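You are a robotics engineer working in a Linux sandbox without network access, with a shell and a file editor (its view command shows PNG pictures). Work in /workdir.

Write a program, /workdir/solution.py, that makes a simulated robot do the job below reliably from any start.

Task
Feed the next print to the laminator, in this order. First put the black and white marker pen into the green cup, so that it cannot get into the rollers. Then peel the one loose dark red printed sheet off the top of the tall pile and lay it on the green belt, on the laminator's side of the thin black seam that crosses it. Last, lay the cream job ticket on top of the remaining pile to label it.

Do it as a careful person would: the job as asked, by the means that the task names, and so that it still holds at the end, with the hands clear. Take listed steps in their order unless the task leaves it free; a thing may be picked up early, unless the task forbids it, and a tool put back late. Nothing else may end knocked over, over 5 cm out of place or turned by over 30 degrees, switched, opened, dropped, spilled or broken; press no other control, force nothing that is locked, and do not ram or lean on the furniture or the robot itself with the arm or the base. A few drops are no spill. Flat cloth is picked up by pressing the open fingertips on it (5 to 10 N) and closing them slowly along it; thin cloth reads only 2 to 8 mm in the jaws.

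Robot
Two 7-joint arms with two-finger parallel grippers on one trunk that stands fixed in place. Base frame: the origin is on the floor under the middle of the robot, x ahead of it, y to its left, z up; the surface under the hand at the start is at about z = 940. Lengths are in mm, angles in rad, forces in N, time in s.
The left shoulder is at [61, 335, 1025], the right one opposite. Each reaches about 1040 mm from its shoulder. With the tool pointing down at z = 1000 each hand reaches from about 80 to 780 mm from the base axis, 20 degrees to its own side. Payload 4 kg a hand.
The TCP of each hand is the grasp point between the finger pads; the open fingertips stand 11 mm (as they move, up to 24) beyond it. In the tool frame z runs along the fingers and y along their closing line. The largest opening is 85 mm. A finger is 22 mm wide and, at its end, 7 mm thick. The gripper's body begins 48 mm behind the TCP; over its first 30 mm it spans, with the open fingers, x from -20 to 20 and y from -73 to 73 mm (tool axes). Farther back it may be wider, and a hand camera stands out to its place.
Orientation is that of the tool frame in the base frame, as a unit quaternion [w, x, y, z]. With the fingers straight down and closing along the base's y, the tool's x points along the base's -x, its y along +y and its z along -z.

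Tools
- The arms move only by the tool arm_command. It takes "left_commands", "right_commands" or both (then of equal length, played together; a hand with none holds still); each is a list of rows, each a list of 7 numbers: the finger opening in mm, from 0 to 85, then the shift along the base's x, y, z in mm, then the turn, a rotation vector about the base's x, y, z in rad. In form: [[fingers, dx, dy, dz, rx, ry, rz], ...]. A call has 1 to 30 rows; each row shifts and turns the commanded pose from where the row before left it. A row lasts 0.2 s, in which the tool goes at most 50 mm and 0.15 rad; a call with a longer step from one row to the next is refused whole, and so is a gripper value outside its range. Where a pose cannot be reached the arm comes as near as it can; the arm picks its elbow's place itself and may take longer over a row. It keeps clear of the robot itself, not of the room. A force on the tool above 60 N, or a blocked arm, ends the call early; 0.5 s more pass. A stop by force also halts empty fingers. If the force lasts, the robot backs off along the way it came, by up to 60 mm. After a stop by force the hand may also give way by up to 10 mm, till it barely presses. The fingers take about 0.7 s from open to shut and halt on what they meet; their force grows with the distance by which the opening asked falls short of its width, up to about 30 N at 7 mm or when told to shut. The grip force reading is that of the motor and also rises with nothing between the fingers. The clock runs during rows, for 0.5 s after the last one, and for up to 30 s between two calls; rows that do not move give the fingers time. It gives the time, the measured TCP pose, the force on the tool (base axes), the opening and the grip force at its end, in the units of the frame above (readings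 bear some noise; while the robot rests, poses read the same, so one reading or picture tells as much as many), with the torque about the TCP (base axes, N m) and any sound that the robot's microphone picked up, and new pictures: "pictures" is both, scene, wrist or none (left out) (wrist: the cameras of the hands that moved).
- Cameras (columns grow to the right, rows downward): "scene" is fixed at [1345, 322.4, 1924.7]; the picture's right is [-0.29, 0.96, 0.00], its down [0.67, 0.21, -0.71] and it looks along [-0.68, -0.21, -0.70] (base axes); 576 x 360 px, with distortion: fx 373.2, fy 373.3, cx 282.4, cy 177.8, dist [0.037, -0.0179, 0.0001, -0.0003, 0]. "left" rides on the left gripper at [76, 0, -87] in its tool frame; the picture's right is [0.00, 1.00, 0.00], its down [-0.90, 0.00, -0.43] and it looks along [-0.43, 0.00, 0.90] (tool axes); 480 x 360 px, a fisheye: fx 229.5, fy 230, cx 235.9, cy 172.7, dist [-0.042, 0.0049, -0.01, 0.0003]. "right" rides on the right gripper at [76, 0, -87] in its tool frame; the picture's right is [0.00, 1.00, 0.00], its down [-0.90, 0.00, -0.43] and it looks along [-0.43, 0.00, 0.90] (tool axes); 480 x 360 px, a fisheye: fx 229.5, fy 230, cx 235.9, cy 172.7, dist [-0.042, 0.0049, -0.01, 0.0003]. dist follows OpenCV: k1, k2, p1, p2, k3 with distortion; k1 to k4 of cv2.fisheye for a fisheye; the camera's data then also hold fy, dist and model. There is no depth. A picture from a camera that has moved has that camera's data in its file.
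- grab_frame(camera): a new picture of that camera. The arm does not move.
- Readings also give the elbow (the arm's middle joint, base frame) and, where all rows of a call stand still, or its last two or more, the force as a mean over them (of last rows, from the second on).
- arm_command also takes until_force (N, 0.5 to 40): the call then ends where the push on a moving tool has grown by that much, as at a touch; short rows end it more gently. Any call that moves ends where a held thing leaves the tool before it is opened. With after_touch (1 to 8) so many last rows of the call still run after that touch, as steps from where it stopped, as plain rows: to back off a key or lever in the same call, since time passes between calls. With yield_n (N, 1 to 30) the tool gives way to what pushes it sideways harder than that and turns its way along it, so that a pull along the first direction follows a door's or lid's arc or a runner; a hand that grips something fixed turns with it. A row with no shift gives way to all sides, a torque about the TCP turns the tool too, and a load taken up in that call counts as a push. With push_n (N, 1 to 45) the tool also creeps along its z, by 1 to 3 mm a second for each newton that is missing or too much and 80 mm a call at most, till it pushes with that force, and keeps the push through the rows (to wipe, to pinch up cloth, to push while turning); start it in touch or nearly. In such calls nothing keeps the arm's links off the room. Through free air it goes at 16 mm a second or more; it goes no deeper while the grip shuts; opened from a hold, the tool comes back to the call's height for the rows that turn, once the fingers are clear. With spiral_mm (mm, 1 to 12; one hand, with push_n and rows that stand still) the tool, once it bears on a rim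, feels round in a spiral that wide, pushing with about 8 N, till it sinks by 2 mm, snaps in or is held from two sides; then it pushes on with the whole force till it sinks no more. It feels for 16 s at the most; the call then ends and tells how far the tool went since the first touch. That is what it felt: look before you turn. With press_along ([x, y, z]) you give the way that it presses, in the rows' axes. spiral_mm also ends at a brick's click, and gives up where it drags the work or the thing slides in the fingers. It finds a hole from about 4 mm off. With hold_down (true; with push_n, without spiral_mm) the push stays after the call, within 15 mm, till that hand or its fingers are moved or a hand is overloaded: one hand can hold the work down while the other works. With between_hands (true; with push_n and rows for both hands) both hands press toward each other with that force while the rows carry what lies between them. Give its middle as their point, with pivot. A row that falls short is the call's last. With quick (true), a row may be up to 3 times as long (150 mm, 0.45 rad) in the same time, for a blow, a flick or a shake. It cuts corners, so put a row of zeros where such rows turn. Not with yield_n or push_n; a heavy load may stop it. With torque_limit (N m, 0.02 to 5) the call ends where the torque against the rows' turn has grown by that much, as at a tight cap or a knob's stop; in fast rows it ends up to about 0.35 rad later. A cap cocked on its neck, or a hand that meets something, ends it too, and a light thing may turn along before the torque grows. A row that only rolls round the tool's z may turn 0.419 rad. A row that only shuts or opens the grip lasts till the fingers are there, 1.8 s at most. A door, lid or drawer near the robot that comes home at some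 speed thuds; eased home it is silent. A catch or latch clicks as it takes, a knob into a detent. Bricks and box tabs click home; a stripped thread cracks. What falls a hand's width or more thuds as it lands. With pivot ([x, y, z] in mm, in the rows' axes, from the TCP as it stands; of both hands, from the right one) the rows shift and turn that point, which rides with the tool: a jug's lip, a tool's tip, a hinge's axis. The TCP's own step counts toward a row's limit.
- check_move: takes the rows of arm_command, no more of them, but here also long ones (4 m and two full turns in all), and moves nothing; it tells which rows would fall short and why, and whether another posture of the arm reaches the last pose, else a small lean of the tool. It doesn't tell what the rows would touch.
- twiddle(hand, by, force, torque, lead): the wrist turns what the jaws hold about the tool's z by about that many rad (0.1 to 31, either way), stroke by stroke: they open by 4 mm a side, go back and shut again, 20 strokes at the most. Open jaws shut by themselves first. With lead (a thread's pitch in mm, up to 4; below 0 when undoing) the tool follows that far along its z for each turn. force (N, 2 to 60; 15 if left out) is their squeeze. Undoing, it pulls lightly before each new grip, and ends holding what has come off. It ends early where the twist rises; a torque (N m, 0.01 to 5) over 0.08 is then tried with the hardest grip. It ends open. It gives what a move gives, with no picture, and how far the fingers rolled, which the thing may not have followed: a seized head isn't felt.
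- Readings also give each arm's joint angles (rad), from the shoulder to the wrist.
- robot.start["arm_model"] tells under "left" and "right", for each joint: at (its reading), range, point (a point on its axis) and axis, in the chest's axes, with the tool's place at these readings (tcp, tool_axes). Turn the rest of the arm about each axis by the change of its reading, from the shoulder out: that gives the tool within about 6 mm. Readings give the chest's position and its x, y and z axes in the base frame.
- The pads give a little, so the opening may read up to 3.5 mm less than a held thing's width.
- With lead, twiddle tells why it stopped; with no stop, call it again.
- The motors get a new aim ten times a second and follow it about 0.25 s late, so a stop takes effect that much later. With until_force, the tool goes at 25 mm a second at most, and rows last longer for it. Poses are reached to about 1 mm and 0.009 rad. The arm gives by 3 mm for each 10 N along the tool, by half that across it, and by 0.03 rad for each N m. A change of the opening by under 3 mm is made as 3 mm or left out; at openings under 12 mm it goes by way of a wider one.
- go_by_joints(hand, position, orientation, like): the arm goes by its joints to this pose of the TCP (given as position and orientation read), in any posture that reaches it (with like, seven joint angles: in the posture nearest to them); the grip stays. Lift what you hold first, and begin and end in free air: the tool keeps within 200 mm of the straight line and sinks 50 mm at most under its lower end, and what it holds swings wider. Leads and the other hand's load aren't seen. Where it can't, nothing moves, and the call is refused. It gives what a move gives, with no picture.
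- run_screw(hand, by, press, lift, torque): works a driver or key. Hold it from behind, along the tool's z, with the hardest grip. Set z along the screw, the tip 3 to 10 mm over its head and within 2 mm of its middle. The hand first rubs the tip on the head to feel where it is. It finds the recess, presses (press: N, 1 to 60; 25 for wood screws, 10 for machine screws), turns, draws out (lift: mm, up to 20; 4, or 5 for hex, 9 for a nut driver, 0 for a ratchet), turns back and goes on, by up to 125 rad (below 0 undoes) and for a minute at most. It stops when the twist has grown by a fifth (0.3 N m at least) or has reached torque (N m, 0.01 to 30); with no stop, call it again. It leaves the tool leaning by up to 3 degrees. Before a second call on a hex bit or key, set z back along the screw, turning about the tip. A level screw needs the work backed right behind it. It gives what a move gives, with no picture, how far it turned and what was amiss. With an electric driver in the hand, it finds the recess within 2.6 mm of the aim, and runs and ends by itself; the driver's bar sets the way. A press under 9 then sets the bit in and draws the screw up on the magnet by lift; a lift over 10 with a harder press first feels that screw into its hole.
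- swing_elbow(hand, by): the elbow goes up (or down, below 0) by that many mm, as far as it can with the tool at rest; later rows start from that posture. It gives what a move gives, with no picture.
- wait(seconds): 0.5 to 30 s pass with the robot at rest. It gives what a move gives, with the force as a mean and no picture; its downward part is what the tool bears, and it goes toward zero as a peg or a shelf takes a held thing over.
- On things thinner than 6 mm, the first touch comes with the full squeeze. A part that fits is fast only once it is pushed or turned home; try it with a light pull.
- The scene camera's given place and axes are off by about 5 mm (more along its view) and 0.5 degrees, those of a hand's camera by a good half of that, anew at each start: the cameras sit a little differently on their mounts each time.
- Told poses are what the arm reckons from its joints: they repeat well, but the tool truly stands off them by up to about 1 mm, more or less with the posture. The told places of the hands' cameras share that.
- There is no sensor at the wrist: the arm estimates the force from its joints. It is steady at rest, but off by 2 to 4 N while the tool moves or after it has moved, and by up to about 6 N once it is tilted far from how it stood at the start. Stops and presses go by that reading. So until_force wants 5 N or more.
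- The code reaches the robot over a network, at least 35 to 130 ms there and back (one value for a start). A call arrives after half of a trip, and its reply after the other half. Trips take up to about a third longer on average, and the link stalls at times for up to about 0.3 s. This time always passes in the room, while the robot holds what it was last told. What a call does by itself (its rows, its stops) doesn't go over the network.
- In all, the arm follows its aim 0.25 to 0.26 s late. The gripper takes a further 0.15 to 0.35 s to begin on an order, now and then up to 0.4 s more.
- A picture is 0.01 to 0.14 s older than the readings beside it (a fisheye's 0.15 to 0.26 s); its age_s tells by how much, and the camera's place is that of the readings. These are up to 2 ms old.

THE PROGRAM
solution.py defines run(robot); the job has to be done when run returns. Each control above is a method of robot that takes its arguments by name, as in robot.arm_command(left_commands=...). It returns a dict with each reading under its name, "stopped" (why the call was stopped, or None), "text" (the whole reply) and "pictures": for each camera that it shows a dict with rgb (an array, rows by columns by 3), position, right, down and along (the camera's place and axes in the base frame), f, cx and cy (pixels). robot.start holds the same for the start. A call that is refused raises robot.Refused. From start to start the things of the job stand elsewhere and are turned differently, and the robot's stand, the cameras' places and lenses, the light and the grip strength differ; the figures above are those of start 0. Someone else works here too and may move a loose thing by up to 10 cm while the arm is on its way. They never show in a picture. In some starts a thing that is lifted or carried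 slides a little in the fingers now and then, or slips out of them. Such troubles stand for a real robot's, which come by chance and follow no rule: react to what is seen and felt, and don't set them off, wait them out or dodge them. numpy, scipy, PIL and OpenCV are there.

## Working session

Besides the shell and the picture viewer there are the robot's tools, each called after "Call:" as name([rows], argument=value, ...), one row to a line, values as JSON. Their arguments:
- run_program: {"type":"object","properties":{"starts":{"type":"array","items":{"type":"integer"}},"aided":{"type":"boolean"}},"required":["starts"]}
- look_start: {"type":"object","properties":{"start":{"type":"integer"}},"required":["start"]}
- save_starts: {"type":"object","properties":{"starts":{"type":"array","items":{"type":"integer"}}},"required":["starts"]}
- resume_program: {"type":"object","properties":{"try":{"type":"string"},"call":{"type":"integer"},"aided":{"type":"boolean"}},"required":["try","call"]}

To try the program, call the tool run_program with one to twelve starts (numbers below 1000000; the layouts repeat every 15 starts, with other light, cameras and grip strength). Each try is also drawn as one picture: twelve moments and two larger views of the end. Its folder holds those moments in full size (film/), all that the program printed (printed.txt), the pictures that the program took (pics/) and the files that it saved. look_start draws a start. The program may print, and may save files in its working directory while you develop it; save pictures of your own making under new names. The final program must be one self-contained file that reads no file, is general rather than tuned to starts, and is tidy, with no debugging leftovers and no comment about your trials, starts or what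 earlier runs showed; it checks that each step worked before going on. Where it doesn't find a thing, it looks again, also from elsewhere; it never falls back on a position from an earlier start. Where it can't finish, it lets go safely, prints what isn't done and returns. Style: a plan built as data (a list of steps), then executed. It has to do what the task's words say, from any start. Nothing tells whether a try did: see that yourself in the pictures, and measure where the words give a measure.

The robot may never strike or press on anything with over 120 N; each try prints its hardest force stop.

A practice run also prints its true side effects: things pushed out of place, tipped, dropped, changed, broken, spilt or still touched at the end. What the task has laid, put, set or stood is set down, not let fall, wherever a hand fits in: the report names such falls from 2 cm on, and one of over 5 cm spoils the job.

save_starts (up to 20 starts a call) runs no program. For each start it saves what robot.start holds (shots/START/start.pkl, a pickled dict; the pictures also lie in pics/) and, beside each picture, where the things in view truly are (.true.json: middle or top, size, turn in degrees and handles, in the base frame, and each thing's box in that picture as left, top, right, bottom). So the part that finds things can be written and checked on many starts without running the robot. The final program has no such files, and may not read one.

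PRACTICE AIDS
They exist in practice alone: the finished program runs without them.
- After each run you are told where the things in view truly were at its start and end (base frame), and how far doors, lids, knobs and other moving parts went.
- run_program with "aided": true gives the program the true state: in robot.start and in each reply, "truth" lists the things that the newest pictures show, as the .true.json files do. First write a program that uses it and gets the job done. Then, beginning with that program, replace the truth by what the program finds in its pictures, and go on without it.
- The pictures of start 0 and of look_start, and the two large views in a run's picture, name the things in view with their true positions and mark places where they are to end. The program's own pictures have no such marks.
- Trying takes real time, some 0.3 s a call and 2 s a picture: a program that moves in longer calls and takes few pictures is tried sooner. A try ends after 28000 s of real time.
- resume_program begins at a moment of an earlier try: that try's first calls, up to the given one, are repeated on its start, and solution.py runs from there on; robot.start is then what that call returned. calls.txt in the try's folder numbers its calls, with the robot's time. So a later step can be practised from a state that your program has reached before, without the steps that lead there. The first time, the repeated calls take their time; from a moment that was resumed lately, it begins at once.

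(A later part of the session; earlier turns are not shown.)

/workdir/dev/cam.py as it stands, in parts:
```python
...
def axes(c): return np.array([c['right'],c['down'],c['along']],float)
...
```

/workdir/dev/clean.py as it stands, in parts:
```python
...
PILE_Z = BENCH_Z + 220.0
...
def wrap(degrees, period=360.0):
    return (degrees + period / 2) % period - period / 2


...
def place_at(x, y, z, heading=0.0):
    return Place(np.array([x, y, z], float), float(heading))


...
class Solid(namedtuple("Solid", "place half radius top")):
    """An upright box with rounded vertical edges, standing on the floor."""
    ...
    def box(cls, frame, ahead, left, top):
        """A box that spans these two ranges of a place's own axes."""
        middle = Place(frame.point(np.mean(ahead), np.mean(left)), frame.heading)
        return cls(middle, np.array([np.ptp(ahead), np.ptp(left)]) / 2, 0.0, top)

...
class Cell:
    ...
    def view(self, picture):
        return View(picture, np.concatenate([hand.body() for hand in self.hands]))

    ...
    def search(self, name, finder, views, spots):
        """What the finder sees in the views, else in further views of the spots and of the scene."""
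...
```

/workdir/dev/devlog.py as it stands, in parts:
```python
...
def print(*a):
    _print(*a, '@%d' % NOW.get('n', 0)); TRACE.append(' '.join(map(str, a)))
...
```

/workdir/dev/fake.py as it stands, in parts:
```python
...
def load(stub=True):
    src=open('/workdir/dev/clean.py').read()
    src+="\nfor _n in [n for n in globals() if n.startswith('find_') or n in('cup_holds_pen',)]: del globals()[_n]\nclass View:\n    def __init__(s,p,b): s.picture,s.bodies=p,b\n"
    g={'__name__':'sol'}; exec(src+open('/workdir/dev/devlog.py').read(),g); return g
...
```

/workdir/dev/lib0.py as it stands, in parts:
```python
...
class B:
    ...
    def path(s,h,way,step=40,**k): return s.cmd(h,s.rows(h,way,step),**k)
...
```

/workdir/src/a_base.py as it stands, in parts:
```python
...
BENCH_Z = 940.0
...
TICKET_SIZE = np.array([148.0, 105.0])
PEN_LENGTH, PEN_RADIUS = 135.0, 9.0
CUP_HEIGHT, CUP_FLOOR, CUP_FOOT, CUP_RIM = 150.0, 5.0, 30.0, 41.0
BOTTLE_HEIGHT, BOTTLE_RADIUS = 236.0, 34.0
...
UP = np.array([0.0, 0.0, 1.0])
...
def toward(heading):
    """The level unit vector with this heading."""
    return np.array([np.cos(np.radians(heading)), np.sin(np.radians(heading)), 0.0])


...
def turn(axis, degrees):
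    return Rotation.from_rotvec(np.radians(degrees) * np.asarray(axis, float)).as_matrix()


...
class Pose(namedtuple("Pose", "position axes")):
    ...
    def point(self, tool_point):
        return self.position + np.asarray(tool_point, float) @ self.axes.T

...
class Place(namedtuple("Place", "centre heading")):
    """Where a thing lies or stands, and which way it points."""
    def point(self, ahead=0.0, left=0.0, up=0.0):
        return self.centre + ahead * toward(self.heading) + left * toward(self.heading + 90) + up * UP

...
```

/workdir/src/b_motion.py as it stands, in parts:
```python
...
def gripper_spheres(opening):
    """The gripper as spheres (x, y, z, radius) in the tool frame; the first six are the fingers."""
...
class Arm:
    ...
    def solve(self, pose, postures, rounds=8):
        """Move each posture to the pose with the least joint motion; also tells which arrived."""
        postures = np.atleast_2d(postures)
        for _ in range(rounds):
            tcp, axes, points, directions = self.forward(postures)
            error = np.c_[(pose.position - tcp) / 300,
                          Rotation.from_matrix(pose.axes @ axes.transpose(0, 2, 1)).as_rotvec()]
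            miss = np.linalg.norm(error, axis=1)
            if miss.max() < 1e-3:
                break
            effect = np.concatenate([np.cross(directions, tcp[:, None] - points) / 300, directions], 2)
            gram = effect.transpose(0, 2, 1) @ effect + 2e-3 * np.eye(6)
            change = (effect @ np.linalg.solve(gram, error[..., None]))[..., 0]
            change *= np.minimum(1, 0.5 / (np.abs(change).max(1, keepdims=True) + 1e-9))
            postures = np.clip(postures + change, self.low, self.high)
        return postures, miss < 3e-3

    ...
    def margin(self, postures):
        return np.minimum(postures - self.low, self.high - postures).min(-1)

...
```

View /workdir/dev/a.png

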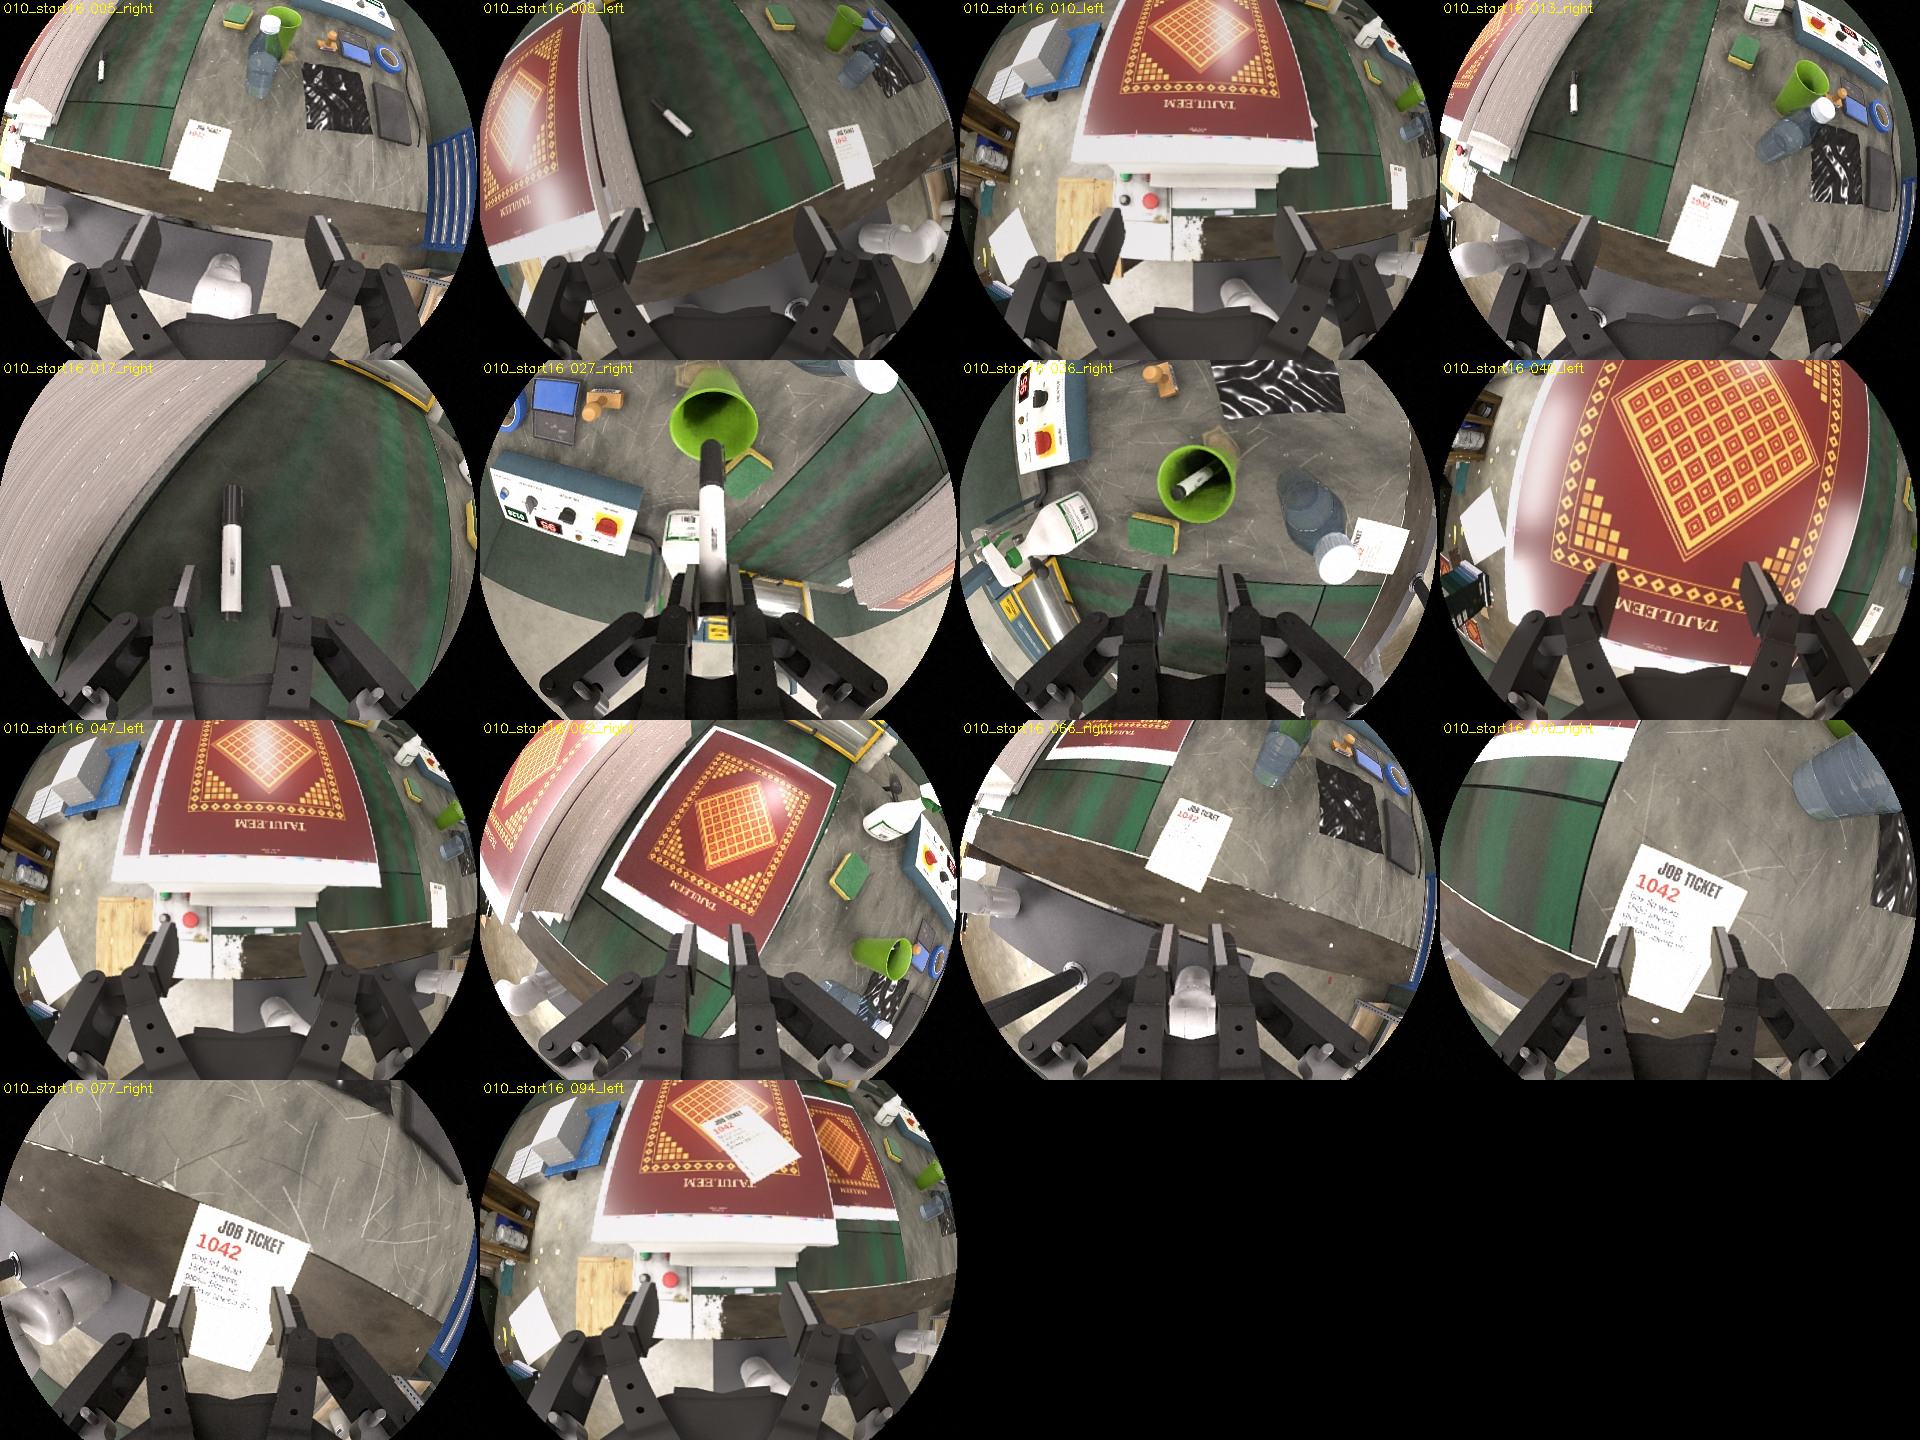

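```bash
cd /workdir && cat > src/c_vision.py <<'EOF'
# ---------------------------------------------------------------- vision
#
# A thing is found by sliding its outline over the pictures, redrawn onto the level
# plane it lies in. An outline is a list of (x, y, outward x, outward y); it fits
# where a colour feature is higher just inside it than just outside.

IMAGE_CIRCLE = 0.96
PRINT_SIZE, PRINT_OFFSET = np.array([470.0, 350.0]), 8.0
BARREL, BOTTLE_CAP_RADIUS = (-62.0, 22.0), 16.0


class View:
    """A picture from a hand's fisheye camera, with the robot itself blanked out."""

    def __init__(self, picture, robot_spheres):
        self.position = np.array(picture["position"], float)
        self.axes = np.array([picture[name] for name in ("right", "down", "along")], float)
        self.focal = np.array([picture["f"], picture["fy"]])
        self.centre = np.array([picture["cx"], picture["cy"]])
        self.bend = np.r_[np.array(picture["dist"])[::-1], 1]
        rgb = np.asarray(picture["rgb"], np.float32)
        clear = np.zeros(rgb.shape[:2], np.uint8)
        cv2.circle(clear, self.centre.astype(int).tolist(), int(IMAGE_CIRCLE * rgb.shape[1] / 2), 1, -1)
        for *centre, radius in robot_spheres:
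            distance = np.linalg.norm(centre - self.position)
            if distance > radius:
                size = self.focal[0] * np.arcsin(radius / distance)
                cv2.circle(clear, self.project(centre).astype(int).tolist(), int(size), 0, -1)
        self.colours = np.log(cv2.GaussianBlur(rgb, (0, 0), 0.6) + 15)
        self.colours[clear == 0] = np.nan

    def project(self, points):
        local = (points - self.position) @ self.axes.T
        aside = np.hypot(local[..., 0], local[..., 1]) + 1e-9
        angle = np.arctan2(aside, local[..., 2])
        bent = angle * np.polyval(self.bend, np.minimum(angle, 1.2) ** 2)
        return self.centre + self.focal * local[..., :2] * (bent / aside)[..., None]

    def sample(self, grid, screen=None):
        """The logarithms of red, green and blue at a grid of points; NaN where they can't be seen."""
        colours = cv2.remap(self.colours, self.project(grid).astype(np.float32), None, cv2.INTER_LINEAR,
                            borderValue=(np.nan,) * 3)
        if screen is not None:
            ray = (self.position - grid) / (self.position[2] - grid[..., 2:])
            for height in np.linspace(grid[0, 0, 2], screen.top - 1, 4):
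                colours[screen.distance(grid + ray * (height - grid[..., 2:])) < 0] = np.nan
        return np.moveaxis(colours, -1, 0)


def whiteness(red, green, blue):
    return np.minimum(np.minimum(red, green), blue) / 0.35


def darkness(red, green, blue):
    return -(red + green + blue) / 0.9


def redness(red, green, blue):
    return (red - green) / 0.25


def limeness(red, green, blue):
    return (green - blue - 2 * np.maximum(red - green, 0)) / 0.6


def edge_points(start, end, count):
    """Outline points along a straight edge that has the outside on its right."""
    along = np.subtract(end, start) / np.linalg.norm(np.subtract(end, start))
    points = np.linspace(start, end, 2 * count + 1)[1::2]
    return np.c_[points, np.tile([along[1], -along[0]], (count, 1))]


def box_outline(ahead, left, counts):
    corners = [(ahead[0], left[0]), (ahead[1], left[0]), (ahead[1], left[1]), (ahead[0], left[1])]
    return np.concatenate([edge_points(corners[i], corners[(i + 1) % 4], counts[i % 2]) for i in range(4)])


def ring_outline(radius, count):
    outward = np.array([toward(heading)[:2] for heading in np.arange(count) * 360 / count])
    return np.c_[radius * outward, outward]


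def level_grid(around, counts, step):
    ahead, left = (np.arange(-count, count + 1) * step for count in counts)
    return around.point(ahead[:, None, None], left[None, :, None])


def match(views, feature, outline, around, span, turns, step, gap, screen=None):
    """The best fit of an outline within a span around a place, and its score from -1 to 1."""
    probes = outline[:, :2] + np.array([-gap, gap])[:, None, None] * outline[:, 2:]
    probes = np.rint([probes @ turn(UP, angle)[:2, :2].T / step for angle in turns]).astype(int)
    reach, size = np.abs(probes).max((0, 1, 2)), np.ceil(np.divide(span, step)).astype(int)
    grid = level_grid(around, reach + size, step)
    maps = np.array([feature(*view.sample(grid, screen)) for view in views])
    windows = np.lib.stride_tricks.sliding_window_view(maps, 2 * size + 1, axis=(1, 2))
    scores = []
    for inside, outside in probes + reach:
        contrast = np.tanh(windows[:, inside[:, 0], inside[:, 1]] - windows[:, outside[:, 0], outside[:, 1]])
        seen = np.isfinite(contrast)
        scores.append(contrast.sum((0, 1), where=seen) / np.maximum(seen.sum((0, 1)), 0.6 * len(outline)))
    best, *cell = np.unravel_index(np.argmax(scores), np.shape(scores))
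    return Place(around.point(*(cell - size) * step), around.heading + turns[best]), float(np.max(scores))


def locate(views, feature, outline, around, span, swing, least, screen=None, step=3.0):
    """A coarse search and a fine one; None unless the outline scores at least so much."""
    notch = np.degrees(1.5 * step / np.linalg.norm(outline[:, :2], axis=1).max())
    turns = np.linspace(-swing, swing, 2 * int(swing / notch) + 1)
    place, score = match(views, feature, outline, around, span, turns, step, 1.5 * step, screen)
    SCORES.append(score)
    if score < least:
        return None
    turns = np.linspace(-notch, notch, 11) if swing else [0]
    return match(views, feature, outline, place, [2 * step] * 2, turns, step / 3, 0.7 * step, screen)[0]

SCORES = []

def at_height(place, z):
    return place and Place(np.r_[place.centre[:2], z], place.heading)


def find_sheet(views, around, span, screen=None):
    """The print, by the border between its red field and its white margin."""
    half = PRINT_SIZE / 2
    outline = box_outline(PRINT_OFFSET + half[0] * np.array([-1, 1]), half[1] * np.array([-1, 1]), (12, 9))
    return locate(views, redness, outline, around, span, 25, 0.5, screen, 4.0)


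def find_ticket(views, around, span, screen=None):
    outline = box_outline(*(TICKET_SIZE[:, None] * [-0.5, 0.5]), (6, 5))
    return locate(views, whiteness, outline, around, span, 90, 0.55, screen)


def find_pen(views, around, span, screen=None):
    """The pen, by its white barrel and its dark cap; the heading points to the cap."""
    cap = np.r_[edge_points((PEN_LENGTH / 2, -10), (BARREL[1], -10), 2), edge_points((BARREL[1], 10), (PEN_LENGTH / 2, 10), 2)]
    outline = np.r_[box_outline(BARREL, (-PEN_RADIUS, PEN_RADIUS), (5, 2)), cap]
    pen = locate(views, whiteness, outline, at_height(around, BENCH_Z + PEN_RADIUS + 3), span, 180, 0.5, screen)
    return at_height(pen, BENCH_Z + PEN_RADIUS)


def find_cup(views, around, span, screen=None):
    rim = locate(views, limeness, ring_outline(CUP_RIM, 32), at_height(around, BENCH_Z + CUP_HEIGHT), span, 0, 0.3, screen)
    return at_height(rim, BENCH_Z)


def find_bottle(views, around, span, screen=None):
    top = at_height(around, BENCH_Z + BOTTLE_HEIGHT - 5)
    return at_height(locate(views, whiteness, ring_outline(BOTTLE_CAP_RADIUS, 20), top, span, 0, 0.3, screen), BENCH_Z)


def find_seam(views, around, span, screen=None):
    """The corner between the two thin black lines: the seam and the gap along the belt's outer edge."""
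    outline = np.r_[box_outline((-3, 3), (0, 300), (1, 14)), box_outline((-120, 330), (-3, 3), (14, 1))]
    corner, score = match(views, darkness, outline, around, span, np.linspace(-4, 4, 17), 1.5, 3, screen)
    SCORES.append(score)
    return corner if score > 0.15 else None


def find_bench_edge(views, around, span, screen=None):
    """The near edge of the bench, where its dark ledge ends."""
    outline = edge_points((0, 300), (0, -450), 40)
    edge, score = match(views, darkness, outline, around, span, [0], 1.0, 3, screen)
    SCORES.append(score)
    return edge if score > 0.15 else None
EOF
cat > dev/vis.py <<'EOF'
import sys,re,glob,json,time,numpy as np,cv2
sys.path.insert(0,'/workdir/dev'); import cam
g={'__name__':'sol'}; exec(''.join(open('/workdir/src/'+f).read() for f in('a_base.py','b_motion.py','c_vision.py')),g)
globals().update({k:v for k,v in g.items() if not k.startswith('__')})
def old_run(d):
    """views and (finder, idx, truth) of an old traced run"""
    L=open(d+'/printed.txt').read().split('\n'); W=[float(re.search(r' w=([\d.]+)',l)[1]) for l in L if "'pictures'" in l]
    V=[]
    for f,w in zip(sorted(f for f in glob.glob(d+'/pics/*.png') if '000_' not in f),W):
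        c=cam.load(f); A=cam.axes(c); R=A.T@np.array([[0,1,0],[-.9015,0,-.4327],[-.4327,0,.9015]]); p=np.array(c['position'])-R@[76,0,-87]
        S=gripper_spheres(w); v=View(c,np.c_[S[:,:3]@R.T+p,S[:,3]]); v.file=f; v.c=c; V.append(v)
    Q=[]
    for l in L:
        m=re.match(r'\s+(find_\w+|cup_holds_pen) (\[[\d, ]*\]) (.*)  [\d.]+s',l)
        if m:
            r=eval(m[3],{'array':np.array,'np':np}); Q.append((m[1],eval(m[2]),Place(*r) if isinstance(r,tuple) else r))
    return V,Q
def ortho(v,around,counts,step,screen=None):
    im=np.nan_to_num(np.exp(np.moveaxis(v.sample(level_grid(around,counts,step),screen),0,-1))-15,nan=0)
    return np.clip(im,0,255).astype(np.uint8)[::-1,::-1,::-1].copy()
EOF
python3 - <<'EOF'
import sys; sys.path.insert(0,'/workdir/dev')
from vis import *
import pickle; print(pickle.load(open('/workdir/shots/0/start.pkl','rb'))['pictures']['left'].keys(), np.__version__, cv2.__version__)
V,Q=old_run('/workdir/runs/010_start16')
for q in Q: print(q[0],q[1],q[2])
sh=[q for q in Q if q[0]=='find_sheet']
T=[ortho(V[sh[-1][1][0]],sh[-1][2],(280,210),1), ortho(V[2],sh[0][2],(280,210),1)]
pen=[q for q in Q if q[0]=='find_pen'][1]
T.append(ortho(V[pen[1][0]],at_height(pen[2],952),(280,100),1/3))
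b=[q for q in Q if q[0]=='find_belt'][0][2]
T.append(ortho(V[3],b,(280,330),1.2))
cv2.imwrite('/workdir/dev/a.png',np.hstack(T))
def prof(im,axis,lo,hi):
    f=im.astype(float); r=np.log(f[...,2]+15)-np.log(f[...,1]+15); p=np.median(r[lo:hi] if axis==0 else r[:,lo:hi],axis=axis); gr=np.gradient(p); n=len(p)//2
    k=np.argmax(gr[:60]); j=len(p)-60+np.argmin(gr[-60:]); return n-k,n-j
for im in T[:2]: print('left/right',prof(im,0,150,450),'far/near',prof(im,1,100,320))
p=T[2][:,95:106].mean((1,2)); gr=np.gradient(p); print('barrel',(280-np.argmax(gr[:280]))/3,(280-400-np.argmin(gr[400:]))/3)
EOF
```

```text
dict_keys(['position', 'right', 'down', 'along', 'f', 'cx', 'cy', 'fy', 'dist', 'model', 'age_s', 'rgb']) 2.3.5 4.12.0
find_sheet [0, 1, 2, 3] Place(centre=array([ 626.,  448., 1160.]), heading=-1.5)
find_belt [0, 1, 2, 3] Place(centre=array([ 448., -139.,  940.]), heading=0.0)
find_bench_edge [0, 1, 2, 3] Place(centre=array([ 200., -139.,  940.]), heading=0.0)
find_bottle [0, 1, 2, 3] Place(centre=array([ 545., -335.,  940.]), heading=-90.0)
find_cup [0, 1, 2, 3] Place(centre=array([ 672., -366.,  940.]), heading=27.0)
find_pen [0, 1, 2, 3] Place(centre=array([577., 152., 949.]), heading=27.0)
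find_pen [4] Place(centre=array([577., 152., 949.]), heading=27.0)
find_cup [5] Place(centre=array([ 672., -366.,  940.]), heading=27.0)
find_cup [6] Place(centre=array([ 672., -366.,  940.]), heading=27.0)
cup_holds_pen [6] True
find_sheet [7] Place(centre=array([ 626.,  448., 1160.]), heading=-1.5)
find_sheet [8] Place(centre=array([ 623.2,  401.2, 1160. ]), heading=-1.7)
find_sheet [9] Place(centre=array([752.5,  52.5, 940. ]), heading=2.3)
find_ticket [10] Place(centre=array([ 350., -230.,  940.]), heading=-6.2)
find_ticket [11] Place(centre=array([ 350., -230.,  940.]), heading=-6.2)
find_ticket [12] Place(centre=array([ 231., -574.,  940.]), heading=3.5)
find_ticket [13] Place(centre=array([ 545.,  393., 1160.]), heading=34.0)
left/right (np.int64(167), np.int64(-179)) far/near (np.int64(230), np.int64(-227))
left/right (np.int64(169), np.int64(-182)) far/near (np.int64(280), np.int64(-221))
barrel 13.666666666666666 -63.666666666666664
```

View /workdir/dev/a.png

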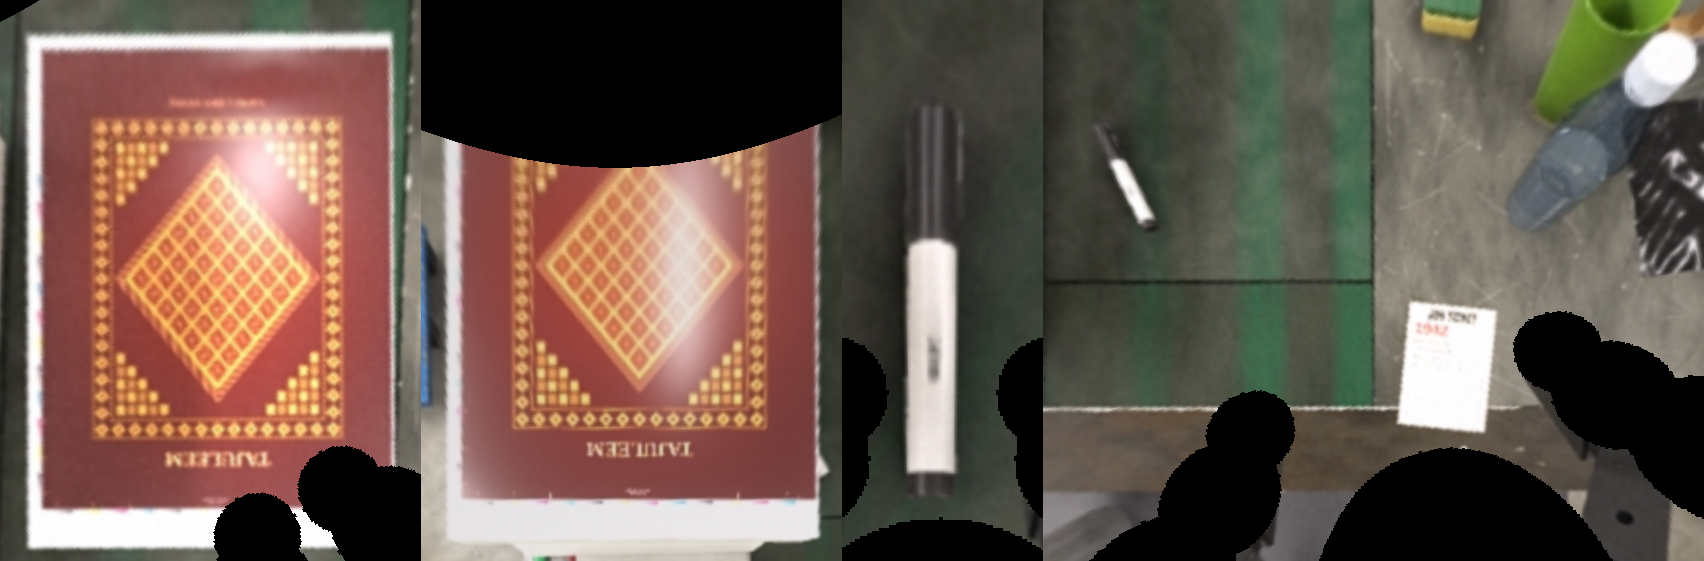

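```bash
cd /workdir && python3 - <<'EOF'
import re
p='src/c_vision.py'; s=open(p).read()
s=s.replace("PRINT_SIZE, PRINT_OFFSET = np.array([470.0, 350.0]), 8.0\nBARREL, BOTTLE_CAP_RADIUS = (-62.0, 22.0), 16.0","RED_FIELD = ((-221.0, 241.0), (-180.0, 168.0))\nBARREL, BOTTLE_CAP_RADIUS = (-60.0, 17.0), 16.0")
s=s.replace("""    half = PRINT_SIZE / 2
    outline = box_outline(PRINT_OFFSET + half[0] * np.array([-1, 1]), half[1] * np.array([-1, 1]), (12, 9))
    return locate(views, redness, outline,""","""    return locate(views, redness, box_outline(*RED_FIELD, (12, 9)),""")
s=s.replace("def limeness","def brownness(red, green, blue):\n    return (red - blue) / 0.25\n\n\ndef limeness")
s=s.replace("match(views, darkness, outline, around, span, [0], 1.0","match(views, brownness, outline, around, span, [0], 1.0")
open(p,'w').write(s)
EOF
cat > dev/vt.py <<'EOF'
import sys; sys.path.insert(0,'/workdir/dev')
from vis import *
import collections
R=collections.defaultdict(list)
for d in sorted(glob.glob('/workdir/runs/010_*')+glob.glob('/workdir/runs/006_*')):
    V,Q=old_run(d); pile=Q[0][2]; belt=Q[1][2]; scr=Solid.box(pile,(-262,295),(-188,188),PILE_Z)
    for n,idx,t in Q:
        if not isinstance(t,Place) or (len(sys.argv)>1 and n[5:] not in sys.argv[1:]): continue
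        vs=[V[i] for i in idx]; wide=len(idx)>1; t0=time.time(); off=Place(t.centre+[11,-7,0],t.heading+3)
        if n=='find_sheet': r=find_sheet(vs,place_at(600,420,PILE_Z),(200,200)) if wide else find_sheet(vs,off,(90,90),scr if t.centre[2]<1000 else None)
        if n=='find_belt': r=find_seam([vs[0],vs[3]],Place(belt.point(11,-7),-1.5),(60,60),scr)
        if n=='find_bench_edge': r=find_bench_edge([vs[0],vs[3]],Place(t.point(11),0),(40,0),scr)
        if n=='find_bottle': r=find_bottle(vs,Place(belt.point(120,-200),0),(250,250),scr)
        if n=='find_cup': r=find_cup(vs,Place(belt.point(150,-150),0),(250,250),scr) if wide else find_cup(vs,off,(130,130),scr)
        if n=='find_pen': r=find_pen(vs,Place(belt.point(200,190),0),(280,220),scr) if wide else find_pen(vs,off,(130,130),scr)
        if n=='find_ticket': r=find_ticket(vs,off,(150,150),scr if t.centre[2]<1000 else None)
        k=n+(' wide' if wide else '')+(' high' if t.centre[2]>1100 else '')
        e=np.r_[(t if n in('find_pen','find_sheet','find_ticket') else Place(t.centre,0)).local(r.centre)[:2],wrap(r.heading-t.heading,360 if n=='find_pen' else 180)*(n not in('find_cup','find_bottle'))] if r else None
        if e is None or np.abs(e).max()>8: print('BAD',d[-11:],k,idx,vs[0].file[-13:],e,'%.2f'%SCORES[-1])
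        else: R[k].append(np.r_[e,SCORES[-1],time.time()-t0])
np.set_printoptions(precision=2)
for k,v in R.items(): v=np.array(v); print(k,len(v),'mean',v.mean(0),'sd',v.std(0)[:3],'max',np.abs(v).max(0)[:3],'minscore %.2f'%v[:,3].min())
EOF
time python3 dev/vt.py
```

```text
BAD /006_start0 find_belt wide [0, 1, 2, 3] 005_right.png [11.2  2.   0. ] 0.72
BAD /006_start0 find_bottle wide [0, 1, 2, 3] 005_right.png [190.  19.  -0.] 0.73
BAD /006_start0 find_pen wide [0, 1, 2, 3] 005_right.png [-66.9 302.2 157.3] 0.94
BAD /006_start0 find_pen [4] 017_right.png [ -36.8    0.  -177.9] 0.92
BAD /006_start0 find_sheet high [7] /040_left.png None 0.46
BAD 006_start12 find_bottle wide [0, 1, 2, 3] 006_right.png [189.  39.  -0.] 0.74
BAD 006_start12 find_pen wide [0, 1, 2, 3] 006_right.png [-36.2  98.3 -25.7] 0.95
BAD 006_start12 find_pen [4] 019_right.png [ -42.7    1.9 -177.9] 0.93
BAD 006_start12 find_sheet high [7] /042_left.png None 0.45
BAD /006_start2 find_bottle wide [0, 1, 2, 3] 005_right.png [183.  21.  -0.] 0.71
BAD /006_start2 find_pen wide [0, 1, 2, 3] 005_right.png [-288.2 -167.1   67.9] 0.88
BAD /006_start2 find_pen [4] /020_left.png [-42.5   3.4 178.7] 0.88
BAD /006_start2 find_pen [5] /034_left.png [ -42.4    1.4 -178.7] 0.86
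BAD /006_start9 find_pen wide [0, 1, 2, 3] 005_right.png [108.  346.5 -52.7] 0.87
BAD /006_start9 find_pen [4] 018_right.png [ -39.5   -3.1 -177.9] 0.85
BAD /006_start9 find_pen [5] 023_right.png [-39.5  -3.1 179.6] 0.89
BAD /006_start9 find_pen [6] 026_right.png [ -39.5   -3.1 -177.9] 0.85
BAD /006_start9 find_pen [7] 039_right.png [-40.2  -2.2 177. ] 0.87
BAD /006_start9 find_pen [8] 045_right.png [ -43.5    3.6 -177.9] 0.92
BAD 010_start16 find_bottle wide [0, 1, 2, 3] 005_right.png [154.  22.  -0.] 0.71
BAD 010_start16 find_pen wide [0, 1, 2, 3] 005_right.png [  6.2 127.1 -19.3] 0.76
BAD 010_start16 find_pen [4] 017_right.png [ -47.2    3.  -179.6] 1.00
BAD 010_start16 find_sheet high [7] /040_left.png None 0.42
BAD 010_start16 find_sheet [9] 062_right.png [-8.3 -0.5 -0.3] 0.94
BAD 010_start16 find_ticket [10] 066_right.png [-8.6  0.1 -0.1] 0.96
BAD 010_start17 find_pen wide [0, 1, 2, 3] 005_right.png [-291.7 -165.3   67.9] 0.77
BAD 010_start17 find_pen [4] /021_left.png [-38.3   0.9 178.7] 0.87
BAD 010_start17 find_pen [5] /035_left.png [ -38.2   -2.4 -177.9] 0.86
BAD 010_start17 find_sheet high [9] /069_left.png None 0.44
BAD 010_start18 find_bottle wide [0, 1, 2, 3] 006_right.png [180.  43.  -0.] 0.73
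BAD 010_start18 find_pen wide [0, 1, 2, 3] 006_right.png [-171.1 -248.7   79.3] 0.96
BAD 010_start19 find_pen wide [0, 1, 2, 3] 005_right.png [-177.7  145.6   10.9] 0.88
BAD 010_start19 find_pen [4] 017_right.png [ -42.     1.  -177.9] 0.92
BAD 010_start19 find_sheet high [7] /043_left.png None 0.41
BAD 010_start20 find_pen wide [0, 1, 2, 3] 005_right.png [ 356.7  -90.2 -135.6] 0.87
BAD 010_start20 find_pen [4] 017_right.png [22.3  7.9 10.7] 0.78
BAD 010_start20 find_sheet high [7] /042_left.png None 0.41
BAD 010_start21 find_pen wide [0, 1, 2, 3] 005_right.png [ 346.2 -244.6 -162.1] 0.81
BAD 010_start21 find_pen [4] 017_right.png [-43.5   0.2 178.7] 0.79
BAD 010_start21 find_sheet high [7] /046_left.png None 0.44
BAD 010_start22 find_pen wide [0, 1, 2, 3] 005_right.png [ 300.6   98.7 -129.3] 0.91
BAD 010_start22 find_pen [4] /019_left.png [4.6 7.6 8.1] 0.83
BAD 010_start22 find_pen [8] 062_right.png [ -45.9   -4.7 -179.6] 0.79
BAD 010_start22 find_pen [10] 082_right.png [-45.9  -2.5 177. ] 0.80
BAD 010_start23 find_bottle wide [0, 1, 2, 3] 005_right.png [183.  19.  -0.] 0.73
BAD 010_start23 find_pen [5] 031_right.png [-39.5   1.  178.7] 0.83
BAD 010_start23 find_pen [6] 033_right.png [-43.3  -0.6 179.6] 0.78
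BAD 010_start23 find_sheet high [9] /059_left.png None 0.44
BAD 010_start24 find_belt wide [0, 1, 2, 3] 006_right.png [8.4 6.6 0. ] 0.61
BAD 010_start24 find_pen wide [0, 1, 2, 3] 006_right.png [-35.8   2.9 178.7] 0.78
BAD 010_start24 find_pen [4] 020_right.png [-44.5   0.  176.1] 0.85
BAD 010_start24 find_pen [5] 034_right.png [-43.2  -1.4 179.6] 0.87
BAD 010_start24 find_pen [6] 040_right.png [-39.5   4.8 178.7] 0.93
BAD 010_start24 find_pen [7] 057_right.png [-37.4   4.  179.6] 0.80
BAD 010_start24 find_pen [8] 060_right.png [ -40.3    1.9 -176.1] 0.93
BAD 010_start24 find_pen [10] 078_right.png [-41.2   4.8 178.7] 0.93
BAD 010_start24 find_pen [12] 095_right.png [ -40.     1.9 -177.9] 0.93
BAD 010_start24 find_sheet high [15] /116_left.png None 0.46
BAD 010_start25 find_bottle wide [0, 1, 2, 3] 005_right.png [186.  18.  -0.] 0.71
BAD 010_start25 find_pen wide [0, 1, 2, 3] 005_right.png [-346.4   -7.1   50.9] 0.87
BAD 010_start25 find_pen [4] 017_right.png [-40.2  -0.  177. ] 0.96
BAD 010_start25 find_pen [5] 028_right.png [ -42.1    1.5 -178.7] 0.82
BAD 010_start25 find_pen [6] /042_left.png [-41.2   2.5 178.7] 0.85
BAD 010_start25 find_pen [7] /056_left.png [ -40.1    2.2 -177.9] 0.83
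BAD 010_start25 find_pen [8] 064_right.png [ -42.1    2.1 -179.6] 0.91
BAD 010_start25 find_sheet high [11] /090_left.png None 0.44
find_sheet wide high 14 mean [ 1.11 -1.34 -0.09  0.77  0.16] sd [1.56 2.18 0.27] max [3.28 4.81 0.64] minscore 0.70
find_bench_edge wide 14 mean [0.14 0.   0.   0.33 0.06] sd [2.64 0.   0.  ] max [8. 0. 0.] minscore 0.28
find_cup wide 14 mean [0.5  1.43 0.   0.6  0.08] sd [3.44 2.06 0.  ] max [8. 4. 0.] minscore 0.51
find_cup 20 mean [-0.42 -1.24  0.    0.85  0.01] sd [2.34 2.42 0.  ] max [6.4  5.36 0.  ] minscore 0.77
find_sheet high 10 mean [ 1.19  0.65 -0.05  0.92  0.02] sd [1.73 2.54 0.18] max [2.81 4.8  0.33] minscore 0.89
find_sheet 9 mean [ 1.69  1.19 -0.23  0.89  0.06] sd [2.87 2.55 0.23] max [7.38 7.15 0.57] minscore 0.72
find_ticket 29 mean [-0.31  1.17 -0.08  0.96  0.04] sd [2.62 1.51 0.31] max [6.81 5.74 1.18] minscore 0.81
find_ticket high 10 mean [ 0.23  0.33 -0.1   0.92  0.02] sd [2.62 2.5  0.  ] max [6.11 4.16 0.1 ] minscore 0.86
find_belt wide 12 mean [ 3.87  2.31 -0.04  0.64  0.21] sd [2.64 2.32 0.14] max [6.78 6.69 0.5 ] minscore 0.45
find_pen 11 mean [-0.08 -0.43  1.05  0.86  0.03] sd [3.34 3.39 2.17] max [5.75 5.35 4.71] minscore 0.81
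find_bottle wide 7 mean [ 3.   -1.29  0.    0.75  0.06] sd [2.33 3.24 0.  ] max [6. 7. 0.] minscore 0.71
find_pen wide 1 mean [ 2.12 -1.46 -4.29  0.78  0.4 ] sd [0. 0. 0.] max [2.12 1.46 4.29] minscore 0.78
real	0m19.417s
user	0m19.214s
sys	0m0.333s
```

```bash
cd /workdir && python3 - <<'EOF'
import sys; sys.path.insert(0,'/workdir/dev')
from vis import *
A=[];B=[]
for d in sorted(glob.glob('/workdir/runs/010_*')+glob.glob('/workdir/runs/006_*')):
    V,Q=old_run(d); P=[q for q in Q if q[0]=='find_pen']
    t=at_height(P[0][2],952)
    B+= [ortho(V[i],t,(150,30),.66) for i in (1,3)]
    for q in P[1:3]: A.append(ortho(V[q[1][0]],at_height(q[2],952),(150,30),.66))
A+= [np.zeros_like(A[0])]*(len(B)-len(A))
im=np.vstack([np.hstack(A[:len(B)]),np.hstack(B)])
cv2.imwrite('dev/a.png',(255*(im/255.)**.7).astype(np.uint8))
EOF
```

```text
(no output)
```

View /workdir/dev/a.png

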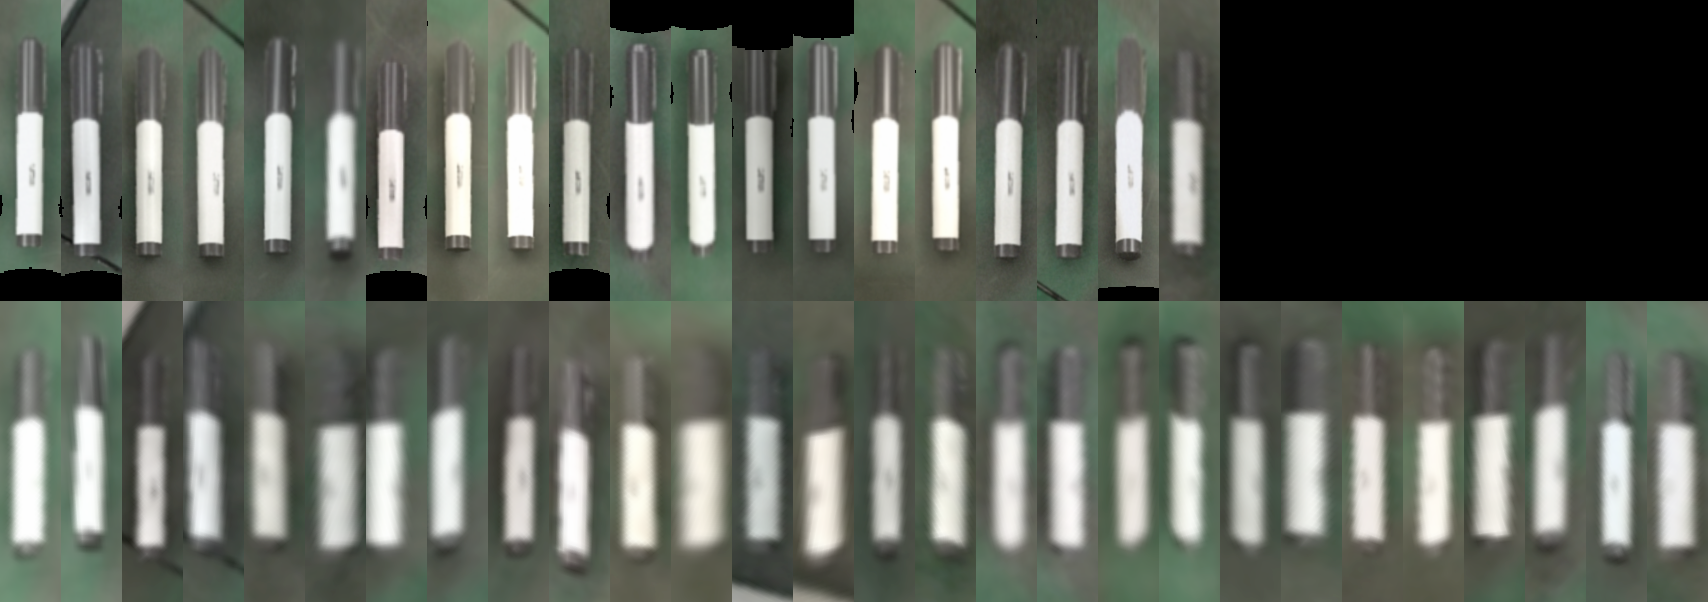

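```bash
cd /workdir && python3 - <<'EOF'
p='src/c_vision.py'; s=open(p).read()
a=s.index("def find_pen"); b=s.index("def find_cup")
s=s[:a]+'''def cap_evidence(views, barrel):
    """How much the strip beyond the front of the pen's barrel differs from the ground beside it."""
    grid = level_grid(Place(barrel.point(BARREL_LENGTH / 2 + 30), barrel.heading), (10, 13), 1.5)
    evidence = []
    for view in views:
        profile = np.ma.masked_invalid(view.sample(grid)).mean(2 - 1).filled(np.nan)
        red, green, blue = profile - np.linspace(profile[:, :2].mean(1), profile[:, -2:].mean(1), 27, axis=1)
        evidence.append(np.std(red + green + blue) / 3 + np.mean((red + blue - 2 * green)[8:-8]))
    EV.append(evidence)
    return np.ma.masked_invalid(evidence).mean(keepdims=True).filled(0.05)[0]

EV = []

def find_pen(views, around, span, screen=None):
    """The pen, by its white barrel; the heading points to its cap."""
    outline = box_outline(BARREL_LENGTH * np.array([-0.5, 0.5]), (-PEN_RADIUS, PEN_RADIUS), (6, 2))
    barrel = locate(views, whiteness, outline, at_height(around, BENCH_Z + PEN_RADIUS + 3), span, 90, 0.5, screen)
    if barrel is None:
        return None
    barrel = max((barrel, Place(barrel.centre, barrel.heading + 180)), key=lambda end: cap_evidence(views, end))
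    return at_height(Place(barrel.point(BARREL_OFFSET), barrel.heading), BENCH_Z + PEN_RADIUS)


'''+s[b:]
s=s.replace("mean(2 - 1)","mean(1)")
s=s.replace("BARREL, BOTTLE_CAP_RADIUS = (-60.0, 17.0), 16.0","BARREL_LENGTH, BARREL_OFFSET, BOTTLE_CAP_RADIUS = 80.0, 20.0, 16.0")
s=s.replace("np.maximum(seen.sum((0, 1)), 0.6 * len(outline))","(seen.sum((0, 1)) + 0.4 * len(outline))")
s=s.replace("span, 25, 0.5, screen, 4.0","span, 25, 0.3, screen, 4.0").replace("span, 90, 0.55, screen)","span, 90, 0.4, screen)").replace("span, 90, 0.5, screen)","span, 90, 0.4, screen)")
open(p,'w').write(s)
p='dev/vt.py'; s=open(p).read()
s=s.replace("        if e is None or","        if n=='find_pen' and '-v' in sys.argv: print(k,'%.2f'%SCORES[-1],np.round(EV[-2:],2).tolist())\n        if n=='find_sheet' and t.centre[2]>1100 and not wide and vs[0].position[2]<1400: continue\n        if e is None or")
open(p,'w').write(s)
EOF
python3 dev/vt.py pen bottle -v
```

```text
find_pen wide 0.86 [[0.43, 0.47, 0.36, 0.48], [-0.08, -0.08, -0.02, -0.11]]
find_pen 0.71 [[0.47], [-0.11]]
find_pen wide 0.84 [[0.27, 0.23, 0.04, 0.35], [0.05, 0.04, -0.02, 0.04]]
find_pen 0.71 [[0.33], [0.1]]
find_pen wide 0.80 [[0.17, 0.34, 0.23, 0.19], [0.04, 0.02, 0.03, 0.02]]
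find_pen 0.71 [[0.27], [0.04]]
find_pen 0.71 [[0.5], [0.06]]
find_pen 0.71 [[0.63], [0.03]]
find_pen wide 0.84 [[0.36, 0.35, 0.23, 0.38], [0.04, 0.06, 0.06, 0.04]]
find_pen 0.71 [[0.35], [0.07]]
find_pen 0.71 [[0.31], [0.09]]
find_pen 0.71 [[0.35], [0.06]]
find_pen 0.71 [[0.34], [-0.02]]
find_pen 0.71 [[0.37], [0.02]]
find_pen wide 0.85 [[0.21, 0.21, -0.01, 0.27], [0.04, -0.01, -0.0, -0.01]]
find_pen 0.69 [[0.28], [nan]]
find_pen wide 0.84 [[0.16, 0.29, 0.2, 0.21], [0.0, 0.02, 0.0, -0.01]]
find_pen 0.71 [[0.27], [0.04]]
find_pen 0.70 [[0.5], [0.07]]
find_pen 0.71 [[0.63], [0.03]]
find_pen wide 0.85 [[0.33, 0.4, 0.02, 0.43], [0.01, 0.02, 0.16, 0.01]]
find_pen wide 0.89 [[0.27, 0.29, 0.21, 0.38], [-0.01, -0.02, 0.03, -0.01]]
find_pen 0.71 [[0.37], [0.0]]
find_pen wide 0.88 [[0.03, -0.02, -0.01, 0.02], [0.42, 0.46, 0.36, 0.48]]
find_pen 0.71 [[0.58], [-0.04]]
find_pen wide 0.80 [[-0.02, -0.13, -0.05, -0.01], [0.39, 0.45, 0.17, 0.48]]
find_pen 0.71 [[0.6], [-0.07]]
find_pen wide 0.85 [[0.03, 0.01, -0.0, 0.02], [0.22, 0.29, 0.01, 0.28]]
find_pen 0.71 [[0.34], [0.02]]
find_pen 0.71 [[0.62], [0.05]]
find_pen 0.71 [[0.6], [0.02]]
find_pen 0.71 [[nan], [0.05]]
find_pen 0.71 [[0.61], [0.01]]
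find_pen 0.71 [[nan], [0.03]]
find_pen 0.71 [[0.64], [0.01]]
find_pen 0.71 [[nan], [0.03]]
find_pen 0.71 [[0.64], [0.0]]
find_pen wide 0.89 [[0.01, 0.02, 0.0, 0.02], [0.22, 0.29, 0.31, 0.25]]
find_pen 0.71 [[0.42], [0.01]]
find_pen 0.71 [[0.59], [0.06]]
find_pen 0.71 [[0.63], [0.03]]
find_pen wide 0.87 [[0.39, 0.36, 0.29, 0.35], [0.05, 0.06, 0.04, 0.09]]
find_pen 0.71 [[0.35], [0.07]]
find_pen 0.71 [[0.37], [-0.01]]
find_pen 0.71 [[0.37], [-0.01]]
find_pen 0.71 [[0.4], [0.02]]
find_pen 0.71 [[0.44], [0.02]]
find_pen 0.71 [[0.4], [-0.01]]
find_pen 0.71 [[0.43], [0.03]]
find_pen 0.71 [[0.38], [-0.0]]
find_pen 0.71 [[0.39], [0.04]]
find_pen wide 0.89 [[0.37, 0.47, 0.39, 0.47], [-0.02, 0.02, 0.09, -0.01]]
find_pen 0.71 [[0.45], [0.11]]
find_pen 0.71 [[0.32], [0.09]]
find_pen 0.71 [[0.27], [0.09]]
find_pen 0.71 [[0.39], [-0.02]]
find_pen 0.71 [[0.4], [-0.06]]
find_bottle wide 14 mean [ 1.71 -0.5   0.    0.63  0.07] sd [3.77 3.25 0.  ] max [8. 7. 0.] minscore 0.53
find_pen wide 14 mean [-0.56  1.29 -0.36  0.85  0.19] sd [3.06 2.48 1.2 ] max [6.58 7.62 3.42] minscore 0.80
find_pen 43 mean [-0.12  0.36 -0.09  0.71  0.02] sd [2.97 3.06 0.74] max [5.27 5.94 1.72] minscore 0.69
```

```bash
cd /workdir && sed -i 's/filled(0.05)/filled(0.16)/' src/c_vision.py && python3 dev/vt.py belt bench_edge cup sheet ticket && python3 - <<'EOF'
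import sys; sys.path.insert(0,'/workdir/dev')
from vis import *
A=[];B=[]
for d in sorted(glob.glob('/workdir/runs/010_*')+glob.glob('/workdir/runs/006_*')):
    V,Q=old_run(d)
    for a,b in zip(Q,Q[1:]):
        if b[0]=='cup_holds_pen':
            v=V[b[1][0]]; c=find_cup([v],a[2],(50,50)); A.append(ortho(v,at_height(c,1090),(80,80),.66))
            v=V[b[1][0]-1]; B.append(cv2.resize(v.c['rgb'][:240,160:320,::-1],(161,240)))
im=np.vstack([np.hstack(A),np.hstack(B)])
cv2.imwrite('dev/a.png',(255*(im/255.)**.7).astype(np.uint8))
EOF
```

```text
BAD /006_start0 find_belt wide [0, 1, 2, 3] 005_right.png [11.2  2.   0. ] 0.60
BAD 010_start16 find_sheet [9] 062_right.png [-8.3 -0.5 -0.1] 0.65
BAD 010_start16 find_ticket [10] 066_right.png [-8.6  0.1 -0.1] 0.68
BAD 010_start24 find_belt wide [0, 1, 2, 3] 006_right.png [8.4 6.6 0. ] 0.51
find_sheet wide high 14 mean [ 1.21 -1.33 -0.1   0.6   0.18] sd [1.57 2.16 0.27] max [3.28 4.81 0.64] minscore 0.55
find_bench_edge wide 14 mean [0.   0.   0.   0.24 0.06] sd [2.73 0.   0.  ] max [8. 0. 0.] minscore 0.21
find_cup wide 14 mean [0.5  1.43 0.   0.53 0.09] sd [3.44 2.06 0.  ] max [8. 4. 0.] minscore 0.45
find_cup 20 mean [-0.42 -1.24  0.    0.61  0.01] sd [2.34 2.42 0.  ] max [6.4  5.36 0.  ] minscore 0.55
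find_sheet high 10 mean [ 1.19  0.65 -0.05  0.59  0.02] sd [1.73 2.54 0.18] max [2.81 4.8  0.33] minscore 0.57
find_sheet 9 mean [ 1.69  1.19 -0.2   0.61  0.07] sd [2.87 2.55 0.23] max [7.38 7.15 0.57] minscore 0.48
find_ticket 29 mean [-0.31  1.15 -0.06  0.65  0.04] sd [2.65 1.61 0.28] max [6.76 5.74 1.18] minscore 0.52
find_ticket high 10 mean [ 0.23  0.33 -0.1   0.66  0.03] sd [2.62 2.5  0.  ] max [6.11 4.16 0.1 ] minscore 0.62
find_belt wide 12 mean [ 3.87  2.31 -0.04  0.53  0.23] sd [2.64 2.32 0.14] max [6.78 6.69 0.5 ] minscore 0.38
```

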